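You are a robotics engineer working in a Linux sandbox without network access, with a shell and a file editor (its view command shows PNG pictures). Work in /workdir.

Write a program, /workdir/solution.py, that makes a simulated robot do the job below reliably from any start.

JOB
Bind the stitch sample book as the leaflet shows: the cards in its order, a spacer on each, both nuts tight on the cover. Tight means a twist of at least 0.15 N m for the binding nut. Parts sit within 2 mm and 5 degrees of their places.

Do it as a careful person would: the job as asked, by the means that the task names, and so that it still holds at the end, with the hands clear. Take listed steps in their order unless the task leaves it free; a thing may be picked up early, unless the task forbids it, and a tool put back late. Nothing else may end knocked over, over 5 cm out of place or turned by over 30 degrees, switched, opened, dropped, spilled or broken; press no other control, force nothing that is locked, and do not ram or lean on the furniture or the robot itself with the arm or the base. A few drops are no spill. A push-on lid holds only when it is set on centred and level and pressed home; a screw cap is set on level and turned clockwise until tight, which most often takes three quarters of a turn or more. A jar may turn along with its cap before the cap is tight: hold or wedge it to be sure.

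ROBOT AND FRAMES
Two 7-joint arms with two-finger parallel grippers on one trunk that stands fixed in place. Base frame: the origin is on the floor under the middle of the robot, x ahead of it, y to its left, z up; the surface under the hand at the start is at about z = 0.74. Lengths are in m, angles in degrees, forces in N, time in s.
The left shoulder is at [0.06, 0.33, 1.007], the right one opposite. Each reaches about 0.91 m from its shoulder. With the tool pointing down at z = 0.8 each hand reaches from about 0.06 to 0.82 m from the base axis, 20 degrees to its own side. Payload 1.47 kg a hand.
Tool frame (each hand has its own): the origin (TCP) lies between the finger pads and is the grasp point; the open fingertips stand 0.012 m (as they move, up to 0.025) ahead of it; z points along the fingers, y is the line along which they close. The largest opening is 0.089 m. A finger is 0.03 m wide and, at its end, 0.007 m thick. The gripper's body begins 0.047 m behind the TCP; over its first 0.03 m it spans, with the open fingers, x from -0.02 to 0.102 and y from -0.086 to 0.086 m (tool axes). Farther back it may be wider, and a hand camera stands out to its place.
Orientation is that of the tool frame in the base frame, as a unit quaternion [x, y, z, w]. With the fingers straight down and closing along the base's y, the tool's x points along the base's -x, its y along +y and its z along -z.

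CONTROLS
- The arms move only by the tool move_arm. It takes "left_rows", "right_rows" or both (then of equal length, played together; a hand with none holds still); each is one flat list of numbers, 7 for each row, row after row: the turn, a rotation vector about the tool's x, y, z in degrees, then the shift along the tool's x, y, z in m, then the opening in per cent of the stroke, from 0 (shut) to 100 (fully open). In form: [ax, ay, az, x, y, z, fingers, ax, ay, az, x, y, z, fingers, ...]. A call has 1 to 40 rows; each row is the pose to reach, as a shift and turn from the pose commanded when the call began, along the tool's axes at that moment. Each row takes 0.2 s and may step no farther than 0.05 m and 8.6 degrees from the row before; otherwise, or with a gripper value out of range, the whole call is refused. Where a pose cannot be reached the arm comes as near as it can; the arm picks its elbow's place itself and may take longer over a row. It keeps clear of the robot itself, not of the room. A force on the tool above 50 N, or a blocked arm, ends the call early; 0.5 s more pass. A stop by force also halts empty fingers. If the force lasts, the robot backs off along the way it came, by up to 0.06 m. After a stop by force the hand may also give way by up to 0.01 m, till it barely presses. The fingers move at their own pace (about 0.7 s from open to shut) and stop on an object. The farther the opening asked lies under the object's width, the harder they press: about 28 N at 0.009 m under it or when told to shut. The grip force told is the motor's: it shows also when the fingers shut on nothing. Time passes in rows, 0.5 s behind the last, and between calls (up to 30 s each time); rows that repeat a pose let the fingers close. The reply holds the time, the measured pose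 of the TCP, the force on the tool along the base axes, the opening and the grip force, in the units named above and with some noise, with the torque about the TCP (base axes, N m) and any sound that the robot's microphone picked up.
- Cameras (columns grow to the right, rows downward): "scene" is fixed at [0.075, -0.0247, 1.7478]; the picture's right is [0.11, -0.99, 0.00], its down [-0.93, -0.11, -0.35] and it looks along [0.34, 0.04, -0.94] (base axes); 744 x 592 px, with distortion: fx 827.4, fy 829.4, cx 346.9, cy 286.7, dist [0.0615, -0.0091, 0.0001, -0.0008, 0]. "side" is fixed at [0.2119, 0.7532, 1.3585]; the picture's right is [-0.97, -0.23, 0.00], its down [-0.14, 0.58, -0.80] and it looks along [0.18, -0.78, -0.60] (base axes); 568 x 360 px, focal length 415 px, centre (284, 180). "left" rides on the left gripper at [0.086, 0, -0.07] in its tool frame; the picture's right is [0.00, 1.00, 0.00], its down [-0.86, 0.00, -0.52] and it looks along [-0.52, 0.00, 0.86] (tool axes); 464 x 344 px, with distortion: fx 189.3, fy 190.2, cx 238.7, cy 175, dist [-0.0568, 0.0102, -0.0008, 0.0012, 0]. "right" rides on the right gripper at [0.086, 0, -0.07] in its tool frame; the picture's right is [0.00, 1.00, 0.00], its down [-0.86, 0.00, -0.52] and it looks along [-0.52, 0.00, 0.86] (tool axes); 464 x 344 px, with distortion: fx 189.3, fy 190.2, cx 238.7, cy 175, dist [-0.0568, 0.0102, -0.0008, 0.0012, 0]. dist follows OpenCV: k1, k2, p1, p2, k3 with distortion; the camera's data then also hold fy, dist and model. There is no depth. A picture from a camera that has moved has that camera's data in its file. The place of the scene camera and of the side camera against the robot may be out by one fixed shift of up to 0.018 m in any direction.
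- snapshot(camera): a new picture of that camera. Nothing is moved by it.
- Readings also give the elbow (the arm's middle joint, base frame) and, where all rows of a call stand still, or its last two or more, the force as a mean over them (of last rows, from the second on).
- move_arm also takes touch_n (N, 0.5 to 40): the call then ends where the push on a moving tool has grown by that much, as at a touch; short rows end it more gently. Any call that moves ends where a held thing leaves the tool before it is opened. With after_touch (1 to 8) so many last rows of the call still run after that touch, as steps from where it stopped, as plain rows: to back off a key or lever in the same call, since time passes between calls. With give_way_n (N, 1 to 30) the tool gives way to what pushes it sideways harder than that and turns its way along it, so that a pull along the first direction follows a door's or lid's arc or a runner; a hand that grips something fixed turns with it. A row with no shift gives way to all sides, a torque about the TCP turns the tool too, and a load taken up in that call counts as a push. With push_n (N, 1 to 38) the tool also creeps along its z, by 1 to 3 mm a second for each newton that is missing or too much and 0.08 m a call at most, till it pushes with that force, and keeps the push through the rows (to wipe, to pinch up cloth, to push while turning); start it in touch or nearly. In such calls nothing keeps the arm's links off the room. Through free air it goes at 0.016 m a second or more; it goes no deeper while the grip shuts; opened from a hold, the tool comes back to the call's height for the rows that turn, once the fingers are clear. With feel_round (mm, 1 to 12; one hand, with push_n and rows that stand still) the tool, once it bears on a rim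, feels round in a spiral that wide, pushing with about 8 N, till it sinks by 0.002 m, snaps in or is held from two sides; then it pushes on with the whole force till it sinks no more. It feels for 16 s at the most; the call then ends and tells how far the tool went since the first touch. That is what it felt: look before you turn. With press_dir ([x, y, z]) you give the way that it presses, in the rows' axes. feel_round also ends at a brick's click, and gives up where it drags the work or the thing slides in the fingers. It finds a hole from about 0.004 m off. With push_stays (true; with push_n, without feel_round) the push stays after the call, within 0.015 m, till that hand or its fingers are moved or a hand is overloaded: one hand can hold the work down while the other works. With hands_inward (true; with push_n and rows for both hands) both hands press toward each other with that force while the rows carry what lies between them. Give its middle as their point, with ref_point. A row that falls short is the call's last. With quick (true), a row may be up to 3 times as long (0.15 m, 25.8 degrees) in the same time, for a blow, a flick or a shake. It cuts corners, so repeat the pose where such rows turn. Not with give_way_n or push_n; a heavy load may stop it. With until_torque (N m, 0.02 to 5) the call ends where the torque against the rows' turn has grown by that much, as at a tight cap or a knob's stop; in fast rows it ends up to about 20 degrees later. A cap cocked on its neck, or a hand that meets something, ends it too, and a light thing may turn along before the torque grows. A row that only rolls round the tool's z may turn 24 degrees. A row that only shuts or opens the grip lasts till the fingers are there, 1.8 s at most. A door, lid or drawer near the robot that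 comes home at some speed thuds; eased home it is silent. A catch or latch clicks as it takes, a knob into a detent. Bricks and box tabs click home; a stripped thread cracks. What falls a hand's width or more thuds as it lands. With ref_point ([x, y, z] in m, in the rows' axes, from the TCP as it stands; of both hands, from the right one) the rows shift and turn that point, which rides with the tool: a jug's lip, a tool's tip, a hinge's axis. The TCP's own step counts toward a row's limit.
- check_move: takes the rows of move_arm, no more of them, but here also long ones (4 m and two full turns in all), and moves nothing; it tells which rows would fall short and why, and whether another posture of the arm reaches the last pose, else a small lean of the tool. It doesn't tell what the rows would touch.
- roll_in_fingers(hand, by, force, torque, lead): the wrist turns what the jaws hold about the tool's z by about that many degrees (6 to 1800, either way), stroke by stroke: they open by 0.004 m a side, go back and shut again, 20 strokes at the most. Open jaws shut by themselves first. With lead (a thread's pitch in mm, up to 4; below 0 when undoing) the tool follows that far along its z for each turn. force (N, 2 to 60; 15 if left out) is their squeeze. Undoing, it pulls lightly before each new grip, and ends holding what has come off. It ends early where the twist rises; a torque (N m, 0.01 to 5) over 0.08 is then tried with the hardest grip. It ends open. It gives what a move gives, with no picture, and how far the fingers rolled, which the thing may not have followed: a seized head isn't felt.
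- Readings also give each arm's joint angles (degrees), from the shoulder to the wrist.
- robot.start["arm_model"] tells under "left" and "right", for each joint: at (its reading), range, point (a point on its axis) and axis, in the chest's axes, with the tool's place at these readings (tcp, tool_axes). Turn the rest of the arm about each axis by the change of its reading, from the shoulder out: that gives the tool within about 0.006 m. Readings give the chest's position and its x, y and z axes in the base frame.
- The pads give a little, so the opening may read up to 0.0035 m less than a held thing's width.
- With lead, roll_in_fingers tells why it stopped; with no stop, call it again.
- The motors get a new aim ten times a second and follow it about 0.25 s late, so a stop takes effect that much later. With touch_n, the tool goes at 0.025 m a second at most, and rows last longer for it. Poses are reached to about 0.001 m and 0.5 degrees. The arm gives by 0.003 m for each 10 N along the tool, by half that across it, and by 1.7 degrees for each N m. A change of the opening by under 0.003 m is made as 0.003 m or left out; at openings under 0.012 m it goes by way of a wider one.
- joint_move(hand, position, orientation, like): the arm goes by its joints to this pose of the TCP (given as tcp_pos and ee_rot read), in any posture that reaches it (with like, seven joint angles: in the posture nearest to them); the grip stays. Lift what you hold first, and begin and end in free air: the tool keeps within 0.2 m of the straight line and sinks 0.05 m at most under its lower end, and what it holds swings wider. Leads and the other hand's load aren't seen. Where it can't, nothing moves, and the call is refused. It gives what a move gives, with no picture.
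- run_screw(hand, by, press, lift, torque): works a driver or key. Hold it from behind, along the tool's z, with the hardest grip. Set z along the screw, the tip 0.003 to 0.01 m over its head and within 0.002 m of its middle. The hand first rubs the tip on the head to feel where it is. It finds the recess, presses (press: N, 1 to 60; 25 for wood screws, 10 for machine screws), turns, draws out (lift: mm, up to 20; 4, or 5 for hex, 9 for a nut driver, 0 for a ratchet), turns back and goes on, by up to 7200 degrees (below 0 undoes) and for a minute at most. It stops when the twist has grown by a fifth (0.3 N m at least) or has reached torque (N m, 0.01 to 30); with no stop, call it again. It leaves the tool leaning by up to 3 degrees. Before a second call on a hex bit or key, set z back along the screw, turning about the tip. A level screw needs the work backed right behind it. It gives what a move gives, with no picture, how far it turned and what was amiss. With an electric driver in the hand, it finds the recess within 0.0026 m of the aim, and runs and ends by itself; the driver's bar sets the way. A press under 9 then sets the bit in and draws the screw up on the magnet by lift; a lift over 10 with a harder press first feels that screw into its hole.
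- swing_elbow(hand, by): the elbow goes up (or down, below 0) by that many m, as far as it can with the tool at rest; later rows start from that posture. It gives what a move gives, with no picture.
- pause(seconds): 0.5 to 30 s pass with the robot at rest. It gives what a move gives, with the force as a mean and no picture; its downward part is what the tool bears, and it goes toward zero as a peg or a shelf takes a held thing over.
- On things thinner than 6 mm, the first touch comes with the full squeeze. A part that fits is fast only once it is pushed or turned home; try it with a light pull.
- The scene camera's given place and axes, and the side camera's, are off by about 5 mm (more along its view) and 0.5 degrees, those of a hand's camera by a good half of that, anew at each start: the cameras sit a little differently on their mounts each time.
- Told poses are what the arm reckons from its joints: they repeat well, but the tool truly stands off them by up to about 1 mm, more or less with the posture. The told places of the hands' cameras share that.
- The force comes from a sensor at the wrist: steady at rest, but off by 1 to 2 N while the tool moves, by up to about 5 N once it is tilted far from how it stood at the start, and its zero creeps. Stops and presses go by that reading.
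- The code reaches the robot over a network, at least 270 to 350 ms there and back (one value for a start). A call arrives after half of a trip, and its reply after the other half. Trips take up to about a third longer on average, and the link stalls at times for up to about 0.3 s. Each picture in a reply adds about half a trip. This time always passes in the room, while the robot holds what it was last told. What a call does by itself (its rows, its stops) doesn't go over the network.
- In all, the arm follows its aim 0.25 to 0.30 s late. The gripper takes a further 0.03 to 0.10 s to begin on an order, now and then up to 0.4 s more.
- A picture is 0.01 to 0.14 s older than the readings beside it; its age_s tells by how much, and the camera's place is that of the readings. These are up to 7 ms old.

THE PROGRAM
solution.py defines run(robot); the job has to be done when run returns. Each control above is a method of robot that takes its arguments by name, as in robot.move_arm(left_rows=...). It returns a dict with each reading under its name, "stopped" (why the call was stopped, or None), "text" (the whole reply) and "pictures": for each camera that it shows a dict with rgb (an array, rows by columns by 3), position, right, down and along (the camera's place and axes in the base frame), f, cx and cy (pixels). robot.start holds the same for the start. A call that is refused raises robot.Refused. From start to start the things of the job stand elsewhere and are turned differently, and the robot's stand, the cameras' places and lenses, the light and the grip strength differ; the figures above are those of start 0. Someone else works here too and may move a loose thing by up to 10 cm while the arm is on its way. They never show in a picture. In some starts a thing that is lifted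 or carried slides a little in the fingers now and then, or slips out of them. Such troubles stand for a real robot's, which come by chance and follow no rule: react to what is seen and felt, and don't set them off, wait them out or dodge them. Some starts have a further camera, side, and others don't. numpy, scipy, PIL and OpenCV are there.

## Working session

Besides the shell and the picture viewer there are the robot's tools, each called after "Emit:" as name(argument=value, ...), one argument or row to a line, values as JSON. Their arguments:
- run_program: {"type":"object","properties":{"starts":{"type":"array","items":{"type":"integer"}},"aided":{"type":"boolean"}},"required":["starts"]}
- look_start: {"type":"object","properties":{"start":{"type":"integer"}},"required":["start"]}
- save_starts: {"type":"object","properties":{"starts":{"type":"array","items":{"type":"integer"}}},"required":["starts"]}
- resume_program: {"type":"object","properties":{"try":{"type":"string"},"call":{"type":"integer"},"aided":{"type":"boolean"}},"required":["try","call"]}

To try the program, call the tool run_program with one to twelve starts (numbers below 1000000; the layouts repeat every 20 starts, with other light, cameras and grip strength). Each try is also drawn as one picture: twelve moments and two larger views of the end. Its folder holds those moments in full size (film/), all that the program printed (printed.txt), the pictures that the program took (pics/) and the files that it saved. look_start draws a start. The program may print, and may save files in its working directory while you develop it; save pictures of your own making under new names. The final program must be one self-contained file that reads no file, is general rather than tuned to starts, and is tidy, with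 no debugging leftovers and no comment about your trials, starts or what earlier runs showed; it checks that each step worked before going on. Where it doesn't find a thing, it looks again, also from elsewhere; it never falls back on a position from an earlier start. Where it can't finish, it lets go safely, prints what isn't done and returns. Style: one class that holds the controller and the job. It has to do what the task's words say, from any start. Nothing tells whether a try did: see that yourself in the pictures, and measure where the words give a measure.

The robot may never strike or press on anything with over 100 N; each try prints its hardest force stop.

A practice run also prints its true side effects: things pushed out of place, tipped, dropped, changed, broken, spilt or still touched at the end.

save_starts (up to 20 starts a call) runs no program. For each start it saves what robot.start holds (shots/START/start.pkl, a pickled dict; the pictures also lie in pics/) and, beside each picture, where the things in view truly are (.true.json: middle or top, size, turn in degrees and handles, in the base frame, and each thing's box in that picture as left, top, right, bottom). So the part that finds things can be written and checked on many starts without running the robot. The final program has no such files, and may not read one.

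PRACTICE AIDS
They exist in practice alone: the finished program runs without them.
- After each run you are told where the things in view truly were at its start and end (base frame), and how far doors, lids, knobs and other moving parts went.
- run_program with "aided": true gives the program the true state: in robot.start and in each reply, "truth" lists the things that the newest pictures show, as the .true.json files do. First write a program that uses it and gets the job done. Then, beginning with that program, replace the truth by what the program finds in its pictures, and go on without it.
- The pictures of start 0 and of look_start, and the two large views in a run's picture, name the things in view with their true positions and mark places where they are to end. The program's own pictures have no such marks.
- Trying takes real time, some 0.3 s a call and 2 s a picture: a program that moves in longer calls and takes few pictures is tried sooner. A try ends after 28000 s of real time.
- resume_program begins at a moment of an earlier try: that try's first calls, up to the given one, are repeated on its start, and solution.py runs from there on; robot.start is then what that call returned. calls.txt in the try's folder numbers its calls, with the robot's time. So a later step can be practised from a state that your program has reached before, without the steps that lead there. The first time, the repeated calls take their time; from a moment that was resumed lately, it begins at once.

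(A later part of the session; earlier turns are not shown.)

```bash
cd /workdir && cat build.sh && wc -l src/*.py && cat src/c_job.py
```

```text
#!/bin/bash
# usage: build.sh clean | build.sh dev [stop stage]
cd /workdir
if [ "$1" = clean ]; then cat src/a_vision.py src/b_find.py src/c_job.py | grep -v '# DEV$' > solution.py
else cat src/a_vision.py src/b_find.py src/c_job.py src/z_dev.py > solution.py; echo "STOP_AT = '$2'" >> solution.py; fi
python3 -m py_compile solution.py && wc -l solution.py
   473 src/a_vision.py
   278 src/b_find.py
  1218 src/c_job.py
    88 src/z_dev.py
  2057 total


# ---------------------------------------------------------------- ways to grip

DOWN = turn('x', 180)
JAW_ROOM = 0.007            # between each open finger and the part
PUSH = 0.06                 # how far the fingers go to push a part out of a corner
LEAN = 24                   # how far the tool may lean at the board with its camera down,
STEEP_LEAN = 60             # and with its camera up
NUT_GRIP = shift(z=fingertip(NUT.width) - 0.007) @ DOWN     # the pose of a well held nut in the tool frame


def flat_grasps(part, depth):
    """Ways to take a flat part: by its long edges, or by its faces if it stands steeply.

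    Each gives the tool's pose at full depth, how much of that depth it can spare, and a cost.
    One that is square to the part holds poorly unless it is deep: only a corner of the pads gets low enough.
    An awkward one is only good for laying the part down somewhere else.
    """
    shape, pose = part.shape, part.pose
    sine, cosine = np.abs(unit(pose[2, 1:3]))
    steep, width = sine > 0.77, shape.width * cosine + shape.height * sine
    edge = (shape.width * sine * (1 if steep else -1) + shape.height * cosine) / 2
    depth, least = (0.014, 0.006) if steep else (depth, 0.002)
    places, leans = (0, 12, -12, 24, -24, 40, -40, 58, -58), (0, 6, -6, 10, -10, 14, -14)
    for along, half, lean in itertools.product(places, (0, 180), leans):
        place = carried(pose, (along * MM, 0, -shape.height / 2)) + (0, 0, edge)
        tool = shift(*place) @ turn('z', yaw_of(pose) + half) @ DOWN @ turn('y', lean)
        slant = abs(tool[:3, 2] @ pose[:3, 0])
        yield SimpleNamespace(
            pose=tool @ shift(z=depth - 0.0075 * slant - fingertip(width)), width=width,
            spare=depth - least + 0.004 * slant, square=slant < 0.08,
            awkward=abs(along) > 30 or slant > 0.3 or sine > (0.2 if shape is SPACER else 0.09),
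            cost=0.008 * abs(along) + 0.02 * abs(lean) + 1.2 * slant)


def nut_grasps(part):
    """The same for a nut. One that lies tilted is taken by the ends of its level diameter,
    one that lies upside down with the lean that leaves most room for turning it over."""
    axis, tilted = part.pose[:3, 2], tilt_of(part.pose) > 20
    heading = np.arctan2(axis[1], axis[0]) / DEG if tilted else 0
    yaws = (0, 15, -15, 180, 165, 195) if tilted else range(0, 360, 15)
    for yaw, lean, aside in itertools.product(yaws, steps(LEAN, LEAN / 2), (0, 7, -7, 12, -12)):
        tool = shift(*(part.pose @ KNOB)[:3, 3]) @ turn('z', heading + yaw) @ DOWN @ turn('y', lean)
        cost = 0.08 * abs(aside) + 0.3 * (tilted and yaw % 180 != 0)
        yield SimpleNamespace(
            pose=tool @ shift(aside * MM, 0, -(NUT_GRIP @ KNOB)[2, 3]), width=NUT.width, spare=0.003,
            square=False, awkward=bool(part.stray or lean or aside),
            cost=cost + (0.12 * (lean + LEAN) if axis[2] < -0.9 else 0.02 * abs(lean)))


# ---------------------------------------------------------------- the controller and the job

HANDS = {'left': 1, 'right': -1}
ATTEMPTS = 16
EASY_POSTURE = (40, 30, -15, 90, 10, 65)    # the first six joints with the elbow up and the shoulder unwound
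GRIPPER_HULL = np.vstack([box((-0.02,), (-0.086, 0.086), (-0.047,)), box((0.11,), (-0.03, 0.03), (-0.047, -0.11)),
                          box((-0.05,), (-0.05, 0.05), (-0.11,))])
ROUND_FLAT = (20, 0), (-30, -60), (-30, 60)     # where the tool stands (mm) for three looks at a flat part,
ROUND_NUT = (-36, 0), (-71, -45), (-71, 45)     # and at a nut
LEAFLET_FOOT = box(steps(0.21, 0.003), np.arange(0, 0.06, 0.004), (0,))


def cheapest(options):
    return min(options, key=lambda option: option.cost, default=None)


def ousts(first, second):
    """Whether two flat parts seem to lie on rests in one place, where the first is seen better."""
    if any(part.stray or part.shape is NUT for part in (first, second)) or first.support <= second.support:
        return False
    x, y, _ = np.abs(carried(inverse(first.pose) @ second.pose, second.shape.top)).T
    return ((x < first.shape.length / 2 - 0.003) & (y < first.shape.width / 2 - 0.003)).any()


class Binder:
    """Finds the parts, stacks them on the posts and tightens the nuts, with whichever hand is nearer."""

    def __init__(self, robot):
        self.robot, self.readings = robot, robot.start
        self.arms = {hand: self.describe_arm(hand) for hand in HANDS}
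        self.hand = None        # the hand that is out at work
        self.held = None        # the part that it holds, with its pose in the tool frame
        self.book = shift(z=TABLE_GUESS + TABLE_DEPTH)
        self.leaflet = None
        self.fixtures = JIG.top  # points on what is fixed to the board, in the book's frame
        self.loose = []         # the parts last seen lying about
        self.misses = []        # in the present step: the tool's poses at grips that failed,
        self.pushes = []        # those from which it pushed a part,
        self.asides = []        # the poses in which it laid a part aside,
        self.phantoms = []      # and sightings that a close look did not bear out
        self.waverings = 0      # how many close looks in a row have led to no grip
        self.layers = 0         # how many parts are on the posts
        self.fastened = []      # the hand that tightened each nut, and its pose then in the book's frame
        self.to_do = (['finding the back cover', 'reading the leaflet']
                      + [f'{shape.name} {layer // 2 + 1}' for layer, shape in enumerate(LAYERS[:-1])]
                      + ['the front cover', 'the first nut', 'the second nut', 'trying the first nut again'])

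    def describe_arm(self, hand):
        model, start = self.readings['arm_model'][hand], self.readings
        points, axis = np.array(model['point']), np.array(model['tool_axes'][2])
        wrist = points[5] - model['tcp']
        tool = self.measured(hand)
        return SimpleNamespace(
            shoulder=points[1] @ np.array(start['chest axes']) + start['chest position'],
            span=np.linalg.norm(points[3] - points[1]) + np.linalg.norm(points[5] - points[3]),
            behind=wrist @ axis, aside=np.linalg.norm(np.cross(wrist, axis)),
            sense=np.sign(axis @ model['axis'][6]), aim=tool, gap=start[hand + '_finger_gap'],
            camera=inverse(tool) @ make_view(start['pictures'][hand]).camera, mount=np.eye(4),
            offset=np.eye(4), book=None)

    # ------------------------------------------------------------ what an arm can do

    @property
    def arm(self):
        return self.arms[self.hand]

    def reading(self, name):
        return self.readings[f'{self.hand}_{name}']

    def measured(self, hand):
        return frame(Rotation.from_quat(self.readings[hand + '_ee_rot']).as_matrix(), self.readings[hand + '_tcp_pos'])

    def reaches(self, hand, pose):
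        arm = self.arms[hand]
        flange = carried(pose, (0, 0, arm.behind)) - arm.shoulder
        sideways = np.linalg.norm(np.cross(flange, pose[:3, 2]))
        return np.hypot(flange @ pose[:3, 2], sideways - arm.aside) < arm.span - 0.014

    def within_reach(self, hand, pose):
        """The pose drawn level toward the shoulder until the arm reaches it."""
        toward = (self.arms[hand].shoulder - pose[:3, 3]) * (1, 1, 0)
        options = (shift(*toward * share) @ pose for share in np.arange(0, 0.6, 0.01))
        return next((option for option in options if self.reaches(hand, option)), pose)

    def wrist(self, hand):
        """The last joint's angle, counted clockwise as seen from above."""
        return self.arms[hand].sense * self.readings[hand + '_joint angles'][6]

    def bearing(self, hand, pose):
        """The direction in which a pose lies from a shoulder."""
        return np.arctan2(*(pose[:3, 3] - self.arms[hand].shoulder)[1::-1]) / DEG

    def wrist_plan(self, hand, start, wrist, goal, free=True):
        """The turn about the vertical between two poses, and about where the last joint ends.
        In free air it is the long way round if that joint needs it."""
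        swing = wrapped(self.bearing(hand, goal) - self.bearing(hand, start))
        short = wrapped(yaw_of(goal) - yaw_of(start))
        ends = {way: wrist + swing - way for way in (short, short - 360, short + 360)}
        way = short if abs(ends[short]) < 175 or not free else min(ends, key=lambda option: abs(ends[option]))
        return way, ends[way]

    def wrist_at(self, hand, pose):
        return self.wrist_plan(hand, self.arms[hand].aim, self.wrist(hand), pose)[1]

    def strain(self, hand, pose):
        """A cost for how far the tool points back toward its own shoulder, or steeply away from it."""
        shoulder = shift(*self.arms[hand].shoulder)
        back = apart(pose @ shift(z=-0.1), shoulder) - apart(pose, shoulder)
        return max(0.0, 5 * back, -40 * (back + 0.05))

    def clears_leaflet(self, pose):
        if self.leaflet is None:
            return True
        x, y, z = carried(inverse(self.leaflet) @ pose, GRIPPER_HULL).T
        return not ((np.abs(x) < 0.235) & (y < 0.33) & (z < 0.012) & (z > -0.2)).any()

    def feasible(self, hand, pose):
        return (self.reaches(hand, pose) and self.reaches(hand, shift(z=0.07) @ pose)
                and abs(self.wrist_at(hand, pose)) < 160 and self.clears_leaflet(pose))

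    def viewpoint(self, pose):
        """The pose drawn back as far as the arm's reach and the leaflet demand."""
        pose = self.within_reach(self.hand, pose)
        while not self.clears_leaflet(pose):
            pose = shift(x=-0.01) @ pose
        return pose

    def easy_yaw(self, hand):
        """With this yaw the camera points to the middle, and the wrist has room to both sides."""
        return -90 * HANDS[hand]

    def wound_up(self):
        """Whether the shoulder or the wrist has swung over to its other side, where the arm errs differently."""
        first, second, third, _, _, sixth, _ = self.reading('joint angles')
        return sixth < 0 or abs(second) > 15 and max(abs(first), abs(third)) > 85

    def hands(self):
        """Both hands, the one at work first."""
        return sorted(HANDS, key=lambda hand: hand != self.hand)

    # ------------------------------------------------------------ moving

    def play(self, rows, **options):
        """Plays rows of shift (m) and turn (rad) from the commanded pose, and keeps track of that pose."""
        arm, rows = self.arm, np.array(rows)
        opening = np.full((len(rows), 1), min(100.0, 100 * arm.gap / STROKE))
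        flat = np.hstack([rows[:, 3:] / DEG, rows[:, :3], opening]).ravel().tolist()
        self.readings = self.robot.move_arm(**{self.hand + '_rows': flat}, **options)
        actual, aim = self.measured(self.hand), arm.aim @ twist(rows[-1])
        if self.readings['stopped']:
            ends = np.vstack([np.zeros(6), rows, 2 * rows[-1] - (rows[-2] if len(rows) > 1 else 0)])
            path = [arm.aim @ twist(first + share * (second - first))
                    for first, second in zip(ends, ends[1:]) for share in np.arange(0, 1, 0.1)]
            aim = min(path, key=lambda pose: np.linalg.norm(untwist(inverse(pose) @ actual) * np.repeat([1, 0.1], 3)))
        error = untwist(inverse(aim) @ actual)
        astray = np.linalg.norm(error[:3]) > 0.006 or np.linalg.norm(error[3:]) > 2.5 * DEG
        arm.aim = aim @ twist(error * (1 if astray else 0 if options else 0.2))
        note('play', self, len(rows), error, options, astray)  # DEV
        return not self.readings['stopped'] and not astray

    def move(self, *goals, step=0.04, **options):
        """Moves through the poses, and tells whether it got there."""
        path, wrist = [self.arm.aim], self.wrist(self.hand)
        for goal in goals:
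            start = path[-1]
            free = min(start[2, 3], goal[2, 3]) > self.travel_height() - 0.003
            way, wrist = self.wrist_plan(self.hand, start, wrist, goal, free)
            lean = untwist(inverse(start) @ turn('z', -way) @ goal) * np.repeat([0, 1], 3)
            length = goal[:3, 3] - start[:3, 3]
            count = max(1, np.linalg.norm(length) / step, (abs(way) + np.linalg.norm(lean) / DEG) / 8)
            for share in np.linspace(0, 1, int(np.ceil(count)) + 1)[1:]:
                rotation = turn('z', way * share) @ start @ twist(lean * share)
                path.append(frame(rotation[:3, :3], start[:3, 3] + length * share))
        path = path[1:] + path[-1:] * (0 if options else 2)
        while path:
            rows = [untwist(inverse(self.arm.aim) @ pose) for pose in path[:40]]
            rows = list(itertools.takewhile(lambda row: np.linalg.norm(row[3:]) < 170 * DEG, rows))
            if not self.play(rows, **options):
                return False
            path = path[len(rows):]
        return True

    def fly(self, goal):
        """Goes to a pose by way of a height that clears the posts."""
        start = self.arm.aim
        height = max(self.travel_height(), min(start[2, 3], goal[2, 3]))
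        if self.held:
            lowest = body(self.held.shape, goal @ self.held.grip)[:, 2].min()
            height = max(height, goal[2, 3] + self.book[2, 3] + POST_HEIGHT + 0.012 - lowest)
        return self.move(*(at_height(pose, height) for pose in (start, goal) if pose[2, 3] < height - 0.002), goal)

    def unwind(self, goal):
        """Takes the hand into free air, and there the arm into an easy posture with the tool turned as for a goal."""
        middle = frame(self.arm.aim[:3, :3], (0.5, HANDS[self.hand] * 0.12, TABLE_GUESS + 0.2))
        if not self.fly(middle):
            self.readings = self.robot.swing_elbow(hand=self.hand, by=0.3)
            self.fly(middle)
        if self.arm.aim[2, 3] > self.travel_height() + 0.03:
            wrist = self.arm.sense * wrapped(self.bearing(self.hand, goal) - yaw_of(goal))
            self.readings = self.robot.joint_move(
                hand=self.hand, position=middle[:3, 3].tolist(), like=[*EASY_POSTURE, float(wrist)],
                orientation=Rotation.from_matrix(goal[:3, :3]).as_quat().tolist())
            self.arm.aim = self.measured(self.hand)
            note('UNWOUND', self.reading('joint angles'), self.readings['stopped'])  # DEV

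    def travel(self, goal):
        """Flies to a pose. If the arm falls short or winds up on the way, it sets out anew from an easy posture."""
        if self.fly(goal) and not self.wound_up():
            return True
        if self.held and not self.holds():
< truncated lines 274-923 >
...e()
                    return True
            self.rise()
        self.put_aside()
        return False

    def descend(self, part_pose, tolerance):
        """Lowers the held part to a pose; a rub on the posts may take a second, firmer go."""
        goal = shift(z=part_pose[2, 3] - (self.arm.aim @ self.held.grip)[2, 3]) @ self.arm.aim
        return any(self.holds() and self.lower(goal, force) < tolerance for force in (3, 4, 6))

    def standoff(self, seat):
        """How far over its seat the held part is when the fingertips meet what lies there."""
        shape = self.held.shape
        tips = carried(self.tool_for(seat), box((-0.015, 0.015), (0,), (fingertip(shape.width),)))
        return max(0.0, seat[2, 3] - (0 if shape is SPACER else shape.height) - tips[:, 2].min()) + 0.0003

    def on_posts(self, part):
        seat = self.seat(self.layers) @ shift(y=LAYERS[self.layers].spine - part.shape.spine)
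        return apart(seat, part.pose) < 0.005 and askew(seat, part.pose) < 20

    def press_home(self, layer):
        """Presses on the topmost part beside the posts, rubbing it about if it hangs; tells whether it is home."""
        tips = [(post, CARD.spine + 0.0035, POST_HEIGHT) for post in POSTS]
        for x in (0,) if layer < len(LAYERS) - 2 else (0.028, -0.028):
            top = (layer + 1) * CARD.height
            high = self.gauge((x, CARD.spine + 0.004, top), 4, tips)
            for _ in range(3):
                note('pressed', layer, x, high * 1e3)  # DEV
                if high < 0.001:
                    break
                bearing = shift(z=-0.0012) @ self.arm.aim
                rub = (1, 1), (-1, 1), (-1, -1), (1, -1), (0, 0)
                self.move(*(shift(dx * MM, dy * MM) @ bearing for dx, dy in rub), step=0.001)
                high = self.lower(at_height(bearing, self.book[2, 3] + top + fingertip(0) - 0.004), 5) - 0.004
            self.rise()
            if abs(high) > 0.0014:
                return False
        return True

    def sight_stack(self):
        """The back cover's pose if it, or the top card on it, is seen to lie off the jig; else None."""
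        views = self.look_round(self.book, 0.125, self.easy_yaw(self.hand), ROUND_FLAT)
        self.sight_book(views[0])
        shape, home = (CARD, self.seat((self.layers - 1) // 2 * 2)) if self.layers else (BARE_BACK, self.book)
        guesses = variations(home, steps(18, 3), steps(24, 3), (1,), yaw=steps(15, 1.5))
        found = best(fit(views, shape, guess, (3, 3, 2, 2, 1.5, 2)) for guess in likeliest(views, shape, guesses, 6))
        at_home = fit(views, shape, home, (1, 1, 1, 0.5, 0.5, 0.5), reaches=(1.5, 1.2, 0.8))
        note('STACK', self.layers, found.support, at_home.support, untwist(inverse(home) @ found.pose))  # DEV
        off = apart(found.pose, home) > 0.003 or askew(found.pose, home) > 2.5
        if off and found.support > max(0.6, at_home.support + 0.15):
            return at_height(levelled(found.pose), self.book[2, 3])
        return None

    def shift_stack(self, start, goal):
        """Lifts the back cover by its long edges, with what is on it, from one pose to another."""
        part, nothing = SimpleNamespace(shape=BARE_BACK, pose=start), np.empty((0, 3))
        grasp = min(flat_grasps(part, 0.003), key=lambda grasp: (
            not self.feasible(self.hand, grasp.pose), grasp.square,
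            grasp.cost + abs(self.wrist_at(self.hand, grasp.pose)) / 1500))
        pose = grasp.pose @ shift(z=self.headroom(nothing, grasp.pose, grasp.width) - 0.0004)
        if self.reach_round(SimpleNamespace(part=part, pose=pose, width=grasp.width, shallow=True)):
            self.fingers(grasp.width - 0.012)
            tool, lift = goal @ inverse(start) @ self.arm.aim, shift(z=0.009)
            if self.move(lift @ self.arm.aim, lift @ tool, step=0.004):
                self.lower(shift(z=-0.001) @ tool, 3)
            self.fingers(grasp.width + 2 * JAW_ROOM)
        self.withdraw()

    def straighten(self):
        """Looks whether a mishap has knocked the back cover out of its jig, and if so sets it in again."""
        for _ in range(4):
            pose = self.sight_stack()
            if pose is None:
                return
            self.shift_stack(pose, self.book)
            self.press_home(self.layers - 1)

    def lay(self, colour):
        """Puts the next flat part on the posts."""
        shape, jostled = LAYERS[self.layers], False
        count = SAMPLES - self.layers // 2 if shape is SPACER else 1
        for _ in range(ATTEMPTS):
            if jostled and not any(self.near_book(part) for part in self.loose if part.shape is not NUT):
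                self.straighten()
                jostled = False
            plan = self.locate(shape, colour, count)
            if not plan:
                continue
            jostled = jostled or self.near_book(plan.part)
            home = self.on_posts(plan.part) and self.press_home(self.layers)
            if not home and self.take(plan):
                home, jostled = self.thread_on() and self.press_home(self.layers), True
            if home:
                self.loose = [part for part in self.loose if not self.on_posts(part)]
                self.layers += 1
                return
        raise RuntimeError(f'a {shape.name} would not go onto the posts')

    # ------------------------------------------------------------ the nuts

    def nut_slip(self, view):
        """How far the held nut's hole is from where it was last known to be in the fingers."""
        before = view.tool @ self.held.hole
        found = find_hole(view, before) if self.holds() else None
        note('nut', found is not None and untwist(inverse(before) @ found))  # DEV
        if found is None:
            return np.inf
        self.held.hole = inverse(view.tool) @ found
        return apart(before, found)

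    def weigh(self):
        """The downward force on the tool at rest."""
        self.readings = self.robot.pause(seconds=1)
        note('weight', self.reading('wrist_force'))  # DEV
        return -self.reading('wrist_force')[2]

    def enters(self, goal):
        """Tries the held nut on a post's tip, beside its hole and then with it; tells whether it bears on the thread.
        One that doesn't seem to may have caught all the same: then a light pull feels the book's weight."""
        beside = goal @ shift(y=0.0042)
        if not (self.move(at_height(beside, self.arm.aim[2, 3])) and self.move(shift(z=0.006) @ beside, step=0.005)):
            return False
        tip = self.lower(shift(z=-0.005) @ beside, 3, 0.0012) - 0.005
        note('on tip', tip * 1e3)  # DEV
        above = shift(z=tip + 0.0015)
        if tip < -0.004 or not self.move(above @ beside, above @ goal):
            return False
        free = self.weigh()
        for depth, force in ((PILOT + 0.001, 3), (PILOT + 0.0025, 5)):
            sunk = depth - self.lower(shift(z=tip - depth) @ goal, force, 0.0012)
            if not self.holds():
                return False
            if sunk > 0.0015 and (self.readings['stopped'] or self.weigh() < free - 1.5):
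                return True
        caught = self.move(above @ goal) and self.weigh() > free + 0.7
        if caught:
            self.lower(shift(z=tip - PILOT - 0.001) @ goal, 4, 0.0012)
        return caught

    def set_nut(self):
        """Sets the held nut on the next post and lets it go. Gives the tool's pose round it on its seat, or None."""
        for dx, dy in ((0, 0), (0, 0), (-1.2, 0), (1.2, 0), (0, 1), (0, -1)):
            tool = self.over_post(self.hand)
            view = self.look_from(at_height(tool @ shift(x=-self.arm.camera[0, 3]), self.travel_height() + 0.008))
            if self.nut_slip(view) > 0.0005:
                break
            guess = at_height(shift(*tool[:3, 3]), self.book[2, 3] + POST_HEIGHT)
            tip = find_post(view, guess)
            note('post', tip is not None and untwist(inverse(guess) @ tip))  # DEV
            if tip is None:
                tip = self.sight_book(view) @ shift(POSTS[len(self.fastened)], COVER.spine, POST_HEIGHT)
            bottom = (tool @ self.held.grip @ shift(z=-NUT.height))[:3, 3]
            if self.enters(shift(*tip[:3, 3] - bottom) @ tool @ shift(dx * MM, dy * MM)):
                self.let_go()
                tool = shift(*tip[:2, 3] - tool[:2, 3]) @ tool
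                self.move(shift(z=POST_HEIGHT - PILOT - STACK_HEIGHT) @ tool)
                return tool
            self.rise()
        self.put_aside()
        return None

    def stroke(self, degrees, squeeze, sink=0.0, **options):
        """Winds the open hand back, grips the nut and turns it (clockwise above zero); tells whether it stopped."""
        self.arm.gap, way = NUT.width + 0.012, np.sign(degrees)
        self.roll(way * min(168 - abs(degrees) - way * self.wrist(self.hand), -1.0))
        self.arm.gap = NUT.width - squeeze
        self.roll(degrees, sink + PITCH * degrees / 360, **options)
        note('stroke', self.wrist(self.hand), self.readings['stopped'])  # DEV
        return 'torque' in (self.readings['stopped'] or '')

    def has_nut(self):
        return abs(self.reading('finger_gap') - NUT.width) < 0.0038

    def tighten(self):
        """Turns the nut slowly with a firm grip; tells whether the twist came up to the mark."""
        return any(self.stroke(110, 0.012, rate=3, until_torque=TIGHT) for _ in range(4))

    def leave_nut(self):
        self.fingers(NUT.width + 0.016)
        self.rise()

    def regrip(self, tool):
        """Brings the open fingers round a nut that is on its post."""
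        self.arm.gap = NUT.width + 0.016
        self.travel(shift(z=0.014) @ tool)
        return self.lower(tool, 4, 0.004) < 0.002

    def screw_down(self, tool):
        """Runs the nut between the open fingers down and tightens it; tells whether it is tight on the cover.
        One that jams high up, or spins freely on the cover, is taken off again."""
        hand, tight = self.hand, False
        for count in range(int((self.arm.aim[2, 3] - tool[2, 3] + 0.004) / PITCH)):
            tight = self.stroke(336, 0.006, 0.0008 * (count == 0), until_torque=0.1) and self.tighten()
            if tight or not self.has_nut():
                break
        there = self.has_nut()
        self.leave_nut()
        if not there:
            return False
        nut = inverse(self.book) @ tool @ NUT_GRIP
        high = self.gauge((*nut[:2, 3], STACK_HEIGHT + NUT.height), 3, [(0, COVER.spine, STACK_HEIGHT)])
        self.rise()
        note('nut height', high * 1e3, tight)  # DEV
        if tight and abs(high) < 0.0014:
            self.fastened.append((hand, inverse(self.book) @ tool))
            return True
        if tight and high > 0 or abs(high) < 0.0014:
            self.unscrew(shift(z=high) @ tool, (POST_HEIGHT - STACK_HEIGHT - PILOT - high) * tight)
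        return False

    def unscrew(self, tool, length):
        """Undoes a nut that has this length of thread in it, and puts it aside."""
        self.loose = [part for part in self.loose if apart(part.pose, tool) > 0.01]
        stuck = not self.regrip(tool)
        for _ in range(int(max(0.0, length) / PITCH * 1.2) + 2):
            stuck = stuck or self.stroke(-336, 0.012, until_torque=0.8)
        if stuck:
            raise RuntimeError('a nut is stuck on its post')
        self.held = SimpleNamespace(shape=NUT, tint=None, grip=NUT_GRIP, gap=NUT.width - 0.001)
        self.put_aside()

    def start_nut(self, plan):
        """Gets a nut onto the next post, unless it is there, and the open fingers round it; answers like set_nut."""
        seat = self.nut_seat(len(self.fastened))
        high = plan.part.pose[2, 3] - seat[2, 3]
        if apart(plan.part.pose, seat) > 0.005 or high < -0.004:
            return self.set_nut() if self.take(plan) else None
        tool = shift(*plan.part.pose[:2, 3] - seat[:2, 3]) @ self.over_post(self.hand)
        if self.regrip(shift(z=np.clip(high, 0, POST_HEIGHT - PILOT - STACK_HEIGHT)) @ tool):
            return tool
        self.rise()
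        return None

    def check_cover(self):
        """Feels whether the cover still sits in its place, and lays it on anew if it doesn't."""
        if not self.press_home(self.layers - 1):
            self.layers -= 1
            self.lay(None)

    def fasten(self):
        """Puts a nut on the next post and tightens it."""
        for _ in range(ATTEMPTS):
            plan = self.locate(NUT, None, len(POSTS) - len(self.fastened))
            tool = self.start_nut(plan) if plan else None
            if tool is not None and self.screw_down(tool):
                self.loose = [part for part in self.loose if apart(part.pose, tool) > 0.01]
                return
            if plan and not self.fastened and apart(plan.pose, self.book) < 0.115 and not self.on_book(plan.part):
                self.check_cover()
        raise RuntimeError('a nut would not go down its post')

    def retighten(self):
        """Tries the first nut again, now that the second has drawn the stack together."""
        hand, tool = self.fastened[0]
        self.use(hand)
        if not (self.regrip(self.book @ tool) and self.tighten()):
            raise RuntimeError('the first nut did not come tight again')
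        self.leave_nut()

    # ------------------------------------------------------------ the job

    def tick_off(self):
        self.to_do.pop(0)
        self.misses, self.pushes, self.asides, self.phantoms = [], [], [], []

    def bind(self):
        views = [self.view_of(camera, self.readings['pictures'][camera]) for camera in ('scene', *HANDS)]
        self.find_book(views)
        self.tick_off()
        order = self.read_leaflet(views)
        self.tick_off()
        note('order', np.round(order, 2).tolist())  # DEV
        for hand in self.hands():
            self.calibrate(hand)
        for view in views:
            self.survey([view], NUT)
        self.order = order  # DEV
        stage('ready', self)  # DEV
        for layer, shape in enumerate(LAYERS):
            self.lay(order[layer // 2] if shape is CARD else None)
            self.tick_off()
        stage('stacked', self)  # DEV
        for step in (self.fasten, self.fasten, self.retighten):
            step()
            self.tick_off()

    def clear_away(self):
        """Leaves nothing in the hand, and takes it out of the way."""
        if self.held:
            self.put_aside()
        if self.hand:
            self.fingers(min(STROKE, self.reading('finger_gap') + 0.012))
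            self.rise()
            self.park()

    def run(self):
        try:
            self.bind()
        except (RuntimeError, self.robot.Refused) as trouble:
            print(f'Stopped because {trouble}. Not done: {", ".join(self.to_do)}.')
        else:
            print('The book is bound and both nuts are tight.')
        self.clear_away()


def run(robot):
    Binder(robot).run()
```

```bash
cd /workdir && cat exp/knock.py && cat exp/d2.py && cat dev/ct.sh && dev/ct.sh 033_start1201 "STAGE ready" 140 170
```

```text
TAB = {1.9394: (0, (-3, 13, -11)), 1.8066: (0, (8, -8, 5)), 1.8246: (1, (-3, 12, -9)), 1.8645: (2, (4, -10, 8)), 1.7826: (3, (-8, 0, 0)), 2.5317: (4, (0, 9, 7)), 1.6769: (5, (3, -6, -6)), 1.7674: (0, (0, 16, 0)), 2.5483: (8, (-3, 12, -9)), 1.6537: (1, (10, 5, 3)), 1.8585: (-3, None), 1.5378: (-7, None)}


class Knock(Dropper):
    def __init__(self, robot):
        super().__init__(robot)
        key = float(np.sum(robot.start['pictures']['scene']['position']))
        self.at, self.by = TAB[min(TAB, key=lambda k: abs(k - key))]
        if self.by:
            globals()['P_FLAT'] = 0

    def tell(self, what):
        t = self.robot.snapshot(camera=self.hand).get('truth') or []
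        t = t.get('things', t) if isinstance(t, dict) else t
        print('EXP', what, 'L%d t%.0f' % (self.layers, self.readings['clock']), [(x['name'][:4], x['centre'], x['yaw'], x['tilt']) for x in t if 'back' in x['name'] or 'board' in x['name']])

    def lay(self, colour):
        if self.by and self.layers == self.at:
            print('EXP false alarm' if self.sight_stack() is not None else 'quiet')
            self.shift_stack(self.book, self.book @ shift(self.by[0] * MM, self.by[1] * MM, 0.003) @ turn('z', self.by[2]))
            self.tell('knocked')
            self.straighten()
            self.tell('after')
        super().lay(colour)
        if self.layers > abs(self.at):
            raise RuntimeError('dev stop')


make = Knock

class Dropper(Binder):
    def __init__(self, robot):
        super().__init__(robot)
        self.rng = np.random.default_rng(int(abs(np.sum(robot.start['pictures']['scene']['position'])) * 1e6) + SEED)
        self.done = set()

    def maybe(self, key, p):
        if key not in self.done:
            self.done.add(key)
            if self.rng.random() < p:
                DROP.append(min(0.97, self.rng.uniform(0.25, 1.1)))
                print('DROPPING', key, 't%.0f' % self.readings['clock'])

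    def thread_on(self):
        self.fresh = True
        if self.held.shape is SPACER or self.rng.random() < 0.6:
            self.maybe(self.layers, P_FLAT)
        return super().thread_on()

    def look_from(self, pose):
        if self.held and self.held.shape is not NUT:
            self.maybe(self.layers, P_FLAT)
        return super().look_from(pose)

    def set_nut(self):
        self.maybe(20 + len(self.fastened), P_NUT)
        return super().set_nut()

    def upend(self, which):
        for n in range(6):
            plan = cheapest(map(self.plan, [p for p in self.known(NUT) if apart(p.pose, which) < 0.15]))
            self.use(plan.hand)
            fits = self.inspect(plan)
            if not fits:
                return
            part = fits[0]
            which = part.pose
            print('EXP upend', n, 'zz %.2f' % part.pose[2, 2], 't%.0f' % self.readings['clock'])
            if part.pose[2, 2] < -0.9:
                return
            part.pose = part.pose @ KNOB @ turn('x', 180) @ inverse(KNOB)
            part.stray = True
            if tilt_of(part.pose) < 20:
                plan = self.plan(part)
            else:
                real = nut_grasps
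                def picky(p):
                    for g in real(p):
                        grip = inverse(g.pose) @ p.pose
                        g.cost += 0.1 * abs(np.arctan2(grip[0, 2], -grip[2, 2]) / DEG - 60)
                        yield g
                globals()['nut_grasps'] = picky
                plan = self.plan(part)
                globals()['nut_grasps'] = real
            self.use(plan.hand)
            if self.reach_round(plan):
                self.grip(plan)
                self.withdraw()
                if tilt_of(part.pose) >= 20:
                    self.held.grip = self.held.grip @ KNOB @ inverse(self.held.grip @ KNOB) @ self.held.grip @ KNOB @ inverse(KNOB)
                    globals()['LEAN'] = 60
                self.put_aside()
                globals()['LEAN'] = 24
                which = self.loose[-1].pose
            else:
                self.withdraw()

    def fasten(self):
        if self.rng.random() < P_UP:
            for _ in range(5):
                plan = self.locate(NUT, None, len(POSTS) - len(self.fastened))
                if plan:
                    self.upend(plan.part.pose)
                    break
            self.misses = []
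        return super().fasten()

make = Dropper
#!/bin/bash
# ct.sh run startpattern nlines width
awk "/$2/{c=1} c" runs/$1/trace.txt | awk '/ PIC /{p=$3} !/^   #/{if ($0 ~ /^(weight|stroke|UNW|hole|jig|survey (card|front|spacer) 1 \(\))/) next; print "p"p" "$0}' | cut -c1-${4:-150} | head -${3:-100}
p STAGE ready 87.2 145 29
p9 STACK 0 0.8191 0.7743 [1.2 -0.2 1.4 | 1.36 0.51 -0.16]
p9 quiet
p10 EXP knocked L0 t119 [('back', [0.537, -0.037, 0.771], -101.0, 3), ('book', [0.448, -0.04, 0.747], -90.0, 0)]
p13 STACK 0 0.8577 0.3574 [-3.8 13.5 3.3 | -1.29 0.66 -11.16]
p13 REFERENCE 2.9 2.1
p13 pressed -1 0 0.7
p16 STACK 0 0.8457 0.7738 [1.9 1.4 2.1 | 1.14 -0.25 -0.82]
p17 EXP after L0 t174 [('book', [0.448, -0.04, 0.747], -90.0, 0), ('back', [0.524, -0.042, 0.771], -91.0, 0)]
p18 survey card 1 ((0.99 [348.2 -324.5 758.7 | -0.16 -0.43 -90.09] 0))
p18 plan (right True False 0.1203  [0.0 0.0 15.6 | 0.00 0.00 -180.00])
p19 held card 0.79 [-0.6 -0.0 -0.4 | 1.01 -0.18 -0.12] [510.3 -38.5 810.0 | 0.77 -0.78 -90.00]
p20 held card 0.79 [0.0 -0.0 -0.0 | 0.42 0.07 0.02] [511.0 -39.5 810.4 | 0.30 -0.35 -90.01]
p21 held card 0.79 [0.0 0.0 0.0 | -0.09 -0.06 -0.00] [510.4 -38.9 810.7 | -0.26 0.11 -89.85]
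p22 held card 0.92 [-0.0 0.0 0.3 | -0.47 -0.32 0.00] [523.8 -39.5 789.3 | -0.87 0.23 -89.86]
p22 REFERENCE 2 2.1
p22 pressed 0 0 0.1
p22 Stopped because dev stop. Not done: card 1, spacer 1, card 2, spacer 2, card 3, spacer 3, card 4, spacer 4, card 5, spacer 5, the front cover, the first nut, the seco
p22 wall 367.7649142742157 epoch 1798200016.436603
```

```bash
cd /workdir && sed -n 262,600p src/c_job.py
```

```text
            return False
        with contextlib.suppress(self.robot.Refused):
            self.unwind(goal)
        return self.fly(goal)

    def reach(self, goal):
        """Travels to a pose at which the arm's posture doesn't matter."""
        return self.fly(goal) or self.travel(goal)

    def travel_height(self):
        return self.book[2, 3] + POST_HEIGHT + 0.046

    def rise(self):
        if self.arm.aim[2, 3] < self.travel_height():
            self.move(at_height(self.arm.aim, self.travel_height()), step=0.015)

    def withdraw(self):
        """Rises back along the tool's own axis, the way that it came in."""
        self.move(backed(self.arm.aim, max(self.travel_height(), self.arm.aim[2, 3])), step=0.015)

    def lower(self, goal, force, step=0.002):
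        """Goes gently to a pose, stops at a touch, and tells how much height is left."""
        self.move(goal, step=step, touch_n=force)
        return self.measured(self.hand)[2, 3] - goal[2, 3]

    def roll(self, degrees, sink=0.0, rate=24.0, **options):
        """Sets the fingers, then turns the tool about its own axis while it goes ahead by sink."""
        shares = np.linspace(0, 1, int(np.ceil(abs(degrees) / rate)) + 1)
        return self.play([(0, 0, sink * share, 0, 0, degrees * DEG * share) for share in shares], **options)

    def fingers(self, gap):
        self.arm.gap = gap
        self.play(np.zeros((2, 6)))

    def holds(self):
        gap = self.reading('finger_gap')
        return gap > 0.0006 and abs(gap - self.held.gap) < 0.0028 and self.reading('grip_force') > 3

    def touch(self, spots, force, yaws=(0, 90, 180, 270), reach=0.004):
        """Brings shut fingers down on the first of some spots on the book that suits an arm, and up to reach past it.
        Gives how far over the spot they met something."""
        for hand, spot in itertools.product(self.hands(), spots):
            tools = [shift(*spot) @ turn('z', yaw) @ DOWN @ shift(z=-fingertip(0)) for yaw in yaws]
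            tools = [tool for tool in tools if self.feasible(hand, self.book @ tool)]
            if tools:
                self.use(hand)
                self.arm.gap = 0
                tool = min((self.book @ tool for tool in tools), key=lambda tool: -tool[:3, 0] @ self.arm.aim[:3, 0])
                if self.travel(at_height(tool, max(self.travel_height(), tool[2, 3] + 0.012))):
                    self.lower(shift(z=0.004) @ tool, force, 0.005)
                    return self.lower(shift(z=-reach) @ tool, force) - reach
        raise RuntimeError('the book is out of reach')

    def gauge(self, spot, force, references):
        """Touches a spot on the book. If it seems off, a touch on a known height takes out the arm's own error."""
        high = self.touch([spot], force)
        if 0.001 < abs(high) < 0.0045:
            error = self.touch(references, 2.5, (0, 180))
            note('REFERENCE', high * 1e3, error * 1e3)  # DEV
            if abs(error) < 0.0035:
                self.book = self.arm.book = shift(z=error) @ self.book
            high = self.touch([spot], force)
        return high

    def park(self):
        place = shift(0.32, HANDS[self.hand] * 0.39, TABLE_GUESS + 0.27)
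        self.reach(place @ turn('z', self.easy_yaw(self.hand)) @ DOWN)

    def use(self, hand):
        """Makes this the hand at work, with the other one out of its way."""
        if hand != self.hand:
            self.hand = next(other for other in HANDS if other != hand)
            self.park()
            self.hand = hand
            if self.arm.book is not None:
                self.book = self.arm.book

    # ------------------------------------------------------------ looking

    def view_of(self, camera, picture):
        view = make_view(picture)
        if camera not in HANDS:
            return view
        arm = self.arms[camera]
        view.tool, view.reading = arm.offset @ view.camera @ inverse(arm.camera), self.measured(camera)
        view.camera = view.tool @ arm.camera @ arm.mount
        return without(view, *gripper_bodies(view.tool, self.readings[camera + '_finger_gap']))

    def look(self, camera=None):
        camera = camera or self.hand
        return self.view_of(camera, self.robot.snapshot(camera=camera)['pictures'][camera])

    def look_from(self, pose):
        self.travel(self.viewpoint(pose))
        return self.look()

    def look_round(self, pose, height, yaw, places):
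        """Pictures from some places round a pose, at a height over the book."""
        self.arm.gap = STROKE
        hover = shift(*pose[:2, 3], self.book[2, 3] + height) @ turn('z', yaw) @ DOWN
        return [self.look_from(hover @ shift(x * MM, y * MM)) for x, y in places]

    def uncluttered(self, view):
        """The view without the nuts on the posts and the leaflet, whose drawings look much like the parts."""
        margin = 0.001 + 0.022 * np.linalg.norm(view.camera[:3, 3] - self.book[:3, 3])
        hidden = [body(NUT, self.nut_seat(post), margin) for post in range(len(self.fastened))]
        if self.leaflet is not None:
            hidden.append(carried(self.leaflet, box(steps(0.215, 0.043), np.linspace(0.006, 0.31, 9), (0,))))
        return without(view, *hidden)

    def overlook(self, hand, x, y, height):
        """A picture with the hand's camera high over a place."""
        self.use(hand)
        self.arm.gap = STROKE
        tool = turn('z', self.easy_yaw(hand)) @ DOWN @ turn('y', 12)
        return self.look_from(shift(x, y, self.book[2, 3] + height) @ tool @ shift(x=-0.02))

    def outlooks(self):
        """Pictures of the work place, each from somewhere else."""
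        x, y = self.book[:2, 3] if self.book[0, 3] else (0.5, 0.0)
        hands = self.hands()
        yield self.look('scene')
        for hand in hands:
            yield self.overlook(hand, x - 0.06, y + HANDS[hand] * 0.17, 0.2)
        self.park()
        yield self.look('scene')
        places = (0.03, 0.0), (-0.18, 0.05), (-0.16, 0.28), (0.03, 0.28)
        for hand, (ahead, aside) in itertools.product(hands[::-1], places):
            yield self.overlook(hand, x + ahead, np.clip(y + HANDS[hand] * aside, -0.45, 0.45), 0.15)

    # ------------------------------------------------------------ keeping track of the parts

    def seat(self, layer):
        return self.book @ shift(y=CARD.spine - LAYERS[layer].spine, z=(layer + 1) * CARD.height)

    def nut_seat(self, post):
        return self.seat(len(LAYERS) - 1) @ shift(POSTS[post], COVER.spine, NUT.height)

    def stack(self, layers):
        """The corners of the back cover with so many parts on it."""
        return body(CARD, self.book @ shift(z=layers * CARD.height), 0.001, layers * CARD.height)

    def on_book(self, nut):
        return nut.pose[2, 3] > self.book[2, 3] + STACK_HEIGHT

    def near_book(self, part):
        return apart(part.pose, self.book) < 0.11

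    def floor(self, points):
        """The height of the board, or of the table beside it, under each point."""
        places = carried(inverse(self.book), points)[:, :2]
        on_board = ((places > BOARD[0]) & (places < BOARD[1])).all(1)
        return self.book[2, 3] - np.where(on_board, BOARD_DEPTH, TABLE_DEPTH)

    def obstacles(self, near, radius, but=None):
        """Points on top of all that stands within a radius of a pose."""
        things = [(self.book, self.fixtures), (self.leaflet, LEAFLET_FOOT)]
        things += [(self.seat(layer), LAYERS[layer].top) for layer in range(self.layers)[-2:]]
        things += [(self.nut_seat(post), NUT.top) for post in range(len(self.fastened))]
        things += [(part.pose, part.shape.top) for part in self.loose if part is not but]
        points = np.vstack([carried(*thing) for thing in things])
        return points[np.linalg.norm(points[:, :2] - near[:2, 3], axis=1) < radius]

    def settle(self, part, slack):
        """Calls a part a stray unless it lies as parts are laid out. That, or the floor under it, tells its height."""
        shape, level = part.shape, levelled(part.pose)
        floor = self.floor(carried(level, 1.1 * NUT_RIM[:, :3]) if shape is NUT else body(shape, level))
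        lying = floor.max() + shape.height
        if shape is NUT:
            neat, height = np.ptp(floor) == 0 and part.pose[2, 2] > 0, lying
        else:
            square = abs((yaw_of(level) - yaw_of(self.book) + 45) % 90 - 45) < 4
            neat, height = square and not self.near_book(part), self.book[2, 3] + REST_HEIGHT
        part.stray = not (neat and tilt_of(part.pose) < 3 and abs(level[2, 3] - height) < slack)
        if not part.stray:
            part.pose = at_height(level, height)
        elif shape is not NUT and tilt_of(part.pose) < 6 and level[2, 3] < lying + 0.0018 and part.pose[2, 2] > 0:
            part.pose = at_height(level, np.clip(level[2, 3], floor.min() + shape.height, lying))

    def sight_nuts(self, views, place, radius, count):
        """The nuts round a place: those that lie low, where the book may hide part of them, and those on the book."""
        rises, x, y, z = range(-9, 19, 3) if len(views) > 1 else (0,), *self.book[:3, 3]
        beside = [without(view, self.stack(self.layers)) for view in views]
        fits = find_nuts(beside, (*place, z + 0.006), radius, count, rises)
        if self.layers == len(LAYERS):
            fits += filter(self.on_book, find_nuts(views, (x, y, z + STACK_HEIGHT + 0.009), 0.08, 2, rises))
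        return distinct(fits, lambda *poses: apart(*poses) < 0.02)

    def survey(self, views, shape, near=None, tilted=False, slack=0.015):
        """Notes the loose parts of a shape that some views show near a pose, or anywhere, and gives them."""
        views = [self.uncluttered(view) for view in views]
        place, radius, count = ((0.5, 0.0), 0.5, 14) if near is None else (near[:2, 3], 0.13, 6)
        centre = (*place, self.book[2, 3] + 0.008)
        if shape is NUT:
            fits = self.sight_nuts(views, place, radius, count // 2 + 1)
        else:
            fits = find_flat(views, shape, centre, radius, count, tilted)
        if shape is SPACER and tilted and near is None:
            fits += [found for found in find_standing(without(views[0], self.stack(self.layers)), centre, radius)
                     if not any(self.same(part, found) for part in fits + self.loose)]
        note('survey', shape.name, len(views), [(round(f.support, 2), untwist(f.pose), round(tilt_of(f.pose))) for f in fits])  # DEV
        for found in fits:
            self.settle(found, slack)
        fits = [part for part in fits if not any(ousts(found, part) for found in fits)]
        self.loose = [part for part in self.loose
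                      if not any(self.same(part, found) or ousts(found, part) for found in fits)] + fits
        return fits

    def suits(self, part, shape, colour):
        return part.shape is shape and (colour is None or np.linalg.norm(part.tint - colour) < 0.2)

    def same(self, first, second):
        """Whether two sightings are of one part."""
        if not self.suits(first, second.shape, second.tint):
            return False
        if first.shape is SPACER:
            return in_line(first.pose, second.pose, 0.026, 12)
        return first.shape is not NUT or apart(first.pose, second.pose) < 0.026

    def forget(self, part):
        self.loose = [other for other in self.loose if other is not part]

    def known(self, shape, colour=None):
        return [part for part in self.loose if self.suits(part, shape, colour)]

    def doubts(self, part):
        return sum(other.shape is part.shape and apart(other.pose, part.pose) < 0.02 for other in self.phantoms)

    def seek(self, shape, colour, count):
        """The known loose parts of a kind; looks round until there are enough of them or no place is left."""
        def short():
            return sum(not self.doubts(part) for part in self.known(shape, colour)) < count

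        for number, view in enumerate(self.outlooks() if short() else ()):
            self.survey([view], shape)
            if number > 2 and shape is not NUT and short():
                self.survey([view], shape, tilted=True)
            if not short():
                break
        if not self.known(shape, colour):
            raise RuntimeError(f'a {shape.name} is nowhere to be seen')
        return self.known(shape, colour)

    # ------------------------------------------------------------ getting ready

    def find_book(self, views):
        for view in itertools.chain(views, self.outlooks()):
            found = best(find_flat([view], BACK, (0.5, 0.0, self.book[2, 3]), 0.45, 14))
            if found and found.support > 0.7:
                self.book = levelled(slid(view, found.pose, self.book[2, 3]))
                return
        raise RuntimeError('the back cover is nowhere to be seen')

    def nearer_hand(self, pose):
        return min(HANDS, key=lambda hand: np.linalg.norm(self.arms[hand].shoulder - pose[:3, 3]))

    def leaflet_views(self, views):
        """Pictures of the leaflet from in front of it, by either hand and from more than one distance."""
        foot = shift(*self.book[:3, 3] + (0.14, 0, -TABLE_DEPTH)) @ turn('z', -90)
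        for view in views:
            found = find_leaflet(view, foot)
            if found.support > 0.75:
                self.leaflet = found.pose
                break
        hands = sorted(HANDS, key=lambda hand: hand != self.nearer_hand(foot))
        for distance, hand in itertools.product((0.27, 0.34), hands):
            self.use(hand)
            sheet = foot @ LEAFLET_SLOPE if self.leaflet is None else self.leaflet
            camera = sheet @ shift(-0.03 * HANDS[hand], 0.27) @ turn('x', 8) @ shift(z=distance) @ turn('y', 180)
            self.arm.gap, before = STROKE, self.arm.aim
            self.reach(self.within_reach(hand, camera @ inverse(self.arm.camera)))
            view = self.look()
            self.reach(before)
            found = find_leaflet(view, foot)
            note('leaflet', found.support, untwist(inverse(sheet) @ found.pose))  # DEV
            if found.support > 0.55:
                self.leaflet = found.pose
                yield view

    def read_leaflet(self, views):
        """The cards' tints in the leaflet's order."""
        for view in self.leaflet_views(views):
            for earlier, shape in itertools.product(views, (CARD, COVER, SPACER)):
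                self.survey([earlier], shape)
            cards = self.seek(CARD, None, SAMPLES)
            if len(cards) < SAMPLES:
                raise RuntimeError('a card is nowhere to be seen')
            order = read_order(view, self.leaflet, np.array([card.tint for card in cards]))
            if order is not None:
                return order
        raise RuntimeError('the leaflet could not be read')

    def book_views(self, hand):
        """Three pictures of the back cover with the hand turned three ways, and its pose by each of them."""
        for lift in (0, 0.02, 0.04):
            views, poses = [], []
            for yaw, height in ((0, 0.09), (self.easy_yaw(hand), 0.12), (-165 * HANDS[hand], 0.09)):
                above = shift(*self.book[:3, 3]) @ shift(z=height + lift)
                self.travel(self.within_reach(hand, above @ turn('z', yaw) @ DOWN))
                view = self.look()
                found = best(find_flat([self.uncluttered(view)], BACK, self.book[:3, 3], 0.12, 5))
                if not found:
                    break
                reverse = found.pose[:3, 0] @ self.book[:3, 0] < 0
                self.book = at_height(levelled(found.pose), self.book[2, 3]) @ turn('z', 180 * reverse)
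                views.append(view)
                poses.append(found.pose @ turn('z', 180 * reverse))
            else:
                return views, poses
        raise RuntimeError('the back cover does not show from close by')

    def align(self, views):
        """Finds the fixed shift between the arm's readings and its camera's told places, and moves the views by it."""
        slopes = np.vstack([np.hstack([view.tool[:3, :3], np.eye(3)[:, :2]]) for view in views])
        misses = np.concatenate([(view.reading - view.tool)[:3, 3] for view in views])
        in_tool, level = np.split(np.linalg.lstsq(slopes, misses, rcond=None)[0], [3])
        note('aligned', in_tool * 1e3, level * 1e3)  # DEV
        self.arm.camera, self.arm.offset = shift(*-in_tool) @ self.arm.camera, shift(*level)
        for view in views:
            view.camera = self.arm.offset @ view.camera

    def calibrate(self, hand):
        """Finds where the book stands for this hand, and how its camera sits, by three looks and a touch."""
        self.use(hand)
        self.arm.gap = 0.05
        views, poses = self.book_views(hand)
        side = turn('z', 0 if posts_side(views, poses) > 0 else 180)
        self.align(views)
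        rough = fit(views, BACK, self.book, (5, 5, 3, 0, 0, 1), (4, 0.4), (2, 2, 1.2, 0.8), poses)
        self.book = self.arm.book = rough.pose @ side
        height = self.touch([(x, -0.01, 0) for x in (0, 0.06, -0.06)], 2.5, (90, 270), 0.009)
        self.rise()
        self.use(hand)
        if abs(height) > 0.007:
            raise RuntimeError('the back cover was not felt where it was seen')
        exact = fit(views, BACK, shift(z=height) @ rough.pose, (3, 3, 0, 0, 0, 1), (4, 0.4), (2, 2, 1.2, 0.8), poses)
        note('calibrated', hand, rough.support, untwist(rough.pose), exact.support, untwist(exact.pose), untwist(exact.mount))  # DEV
        if exact.support < 0.6:
            raise RuntimeError('the back cover could not be measured')
```

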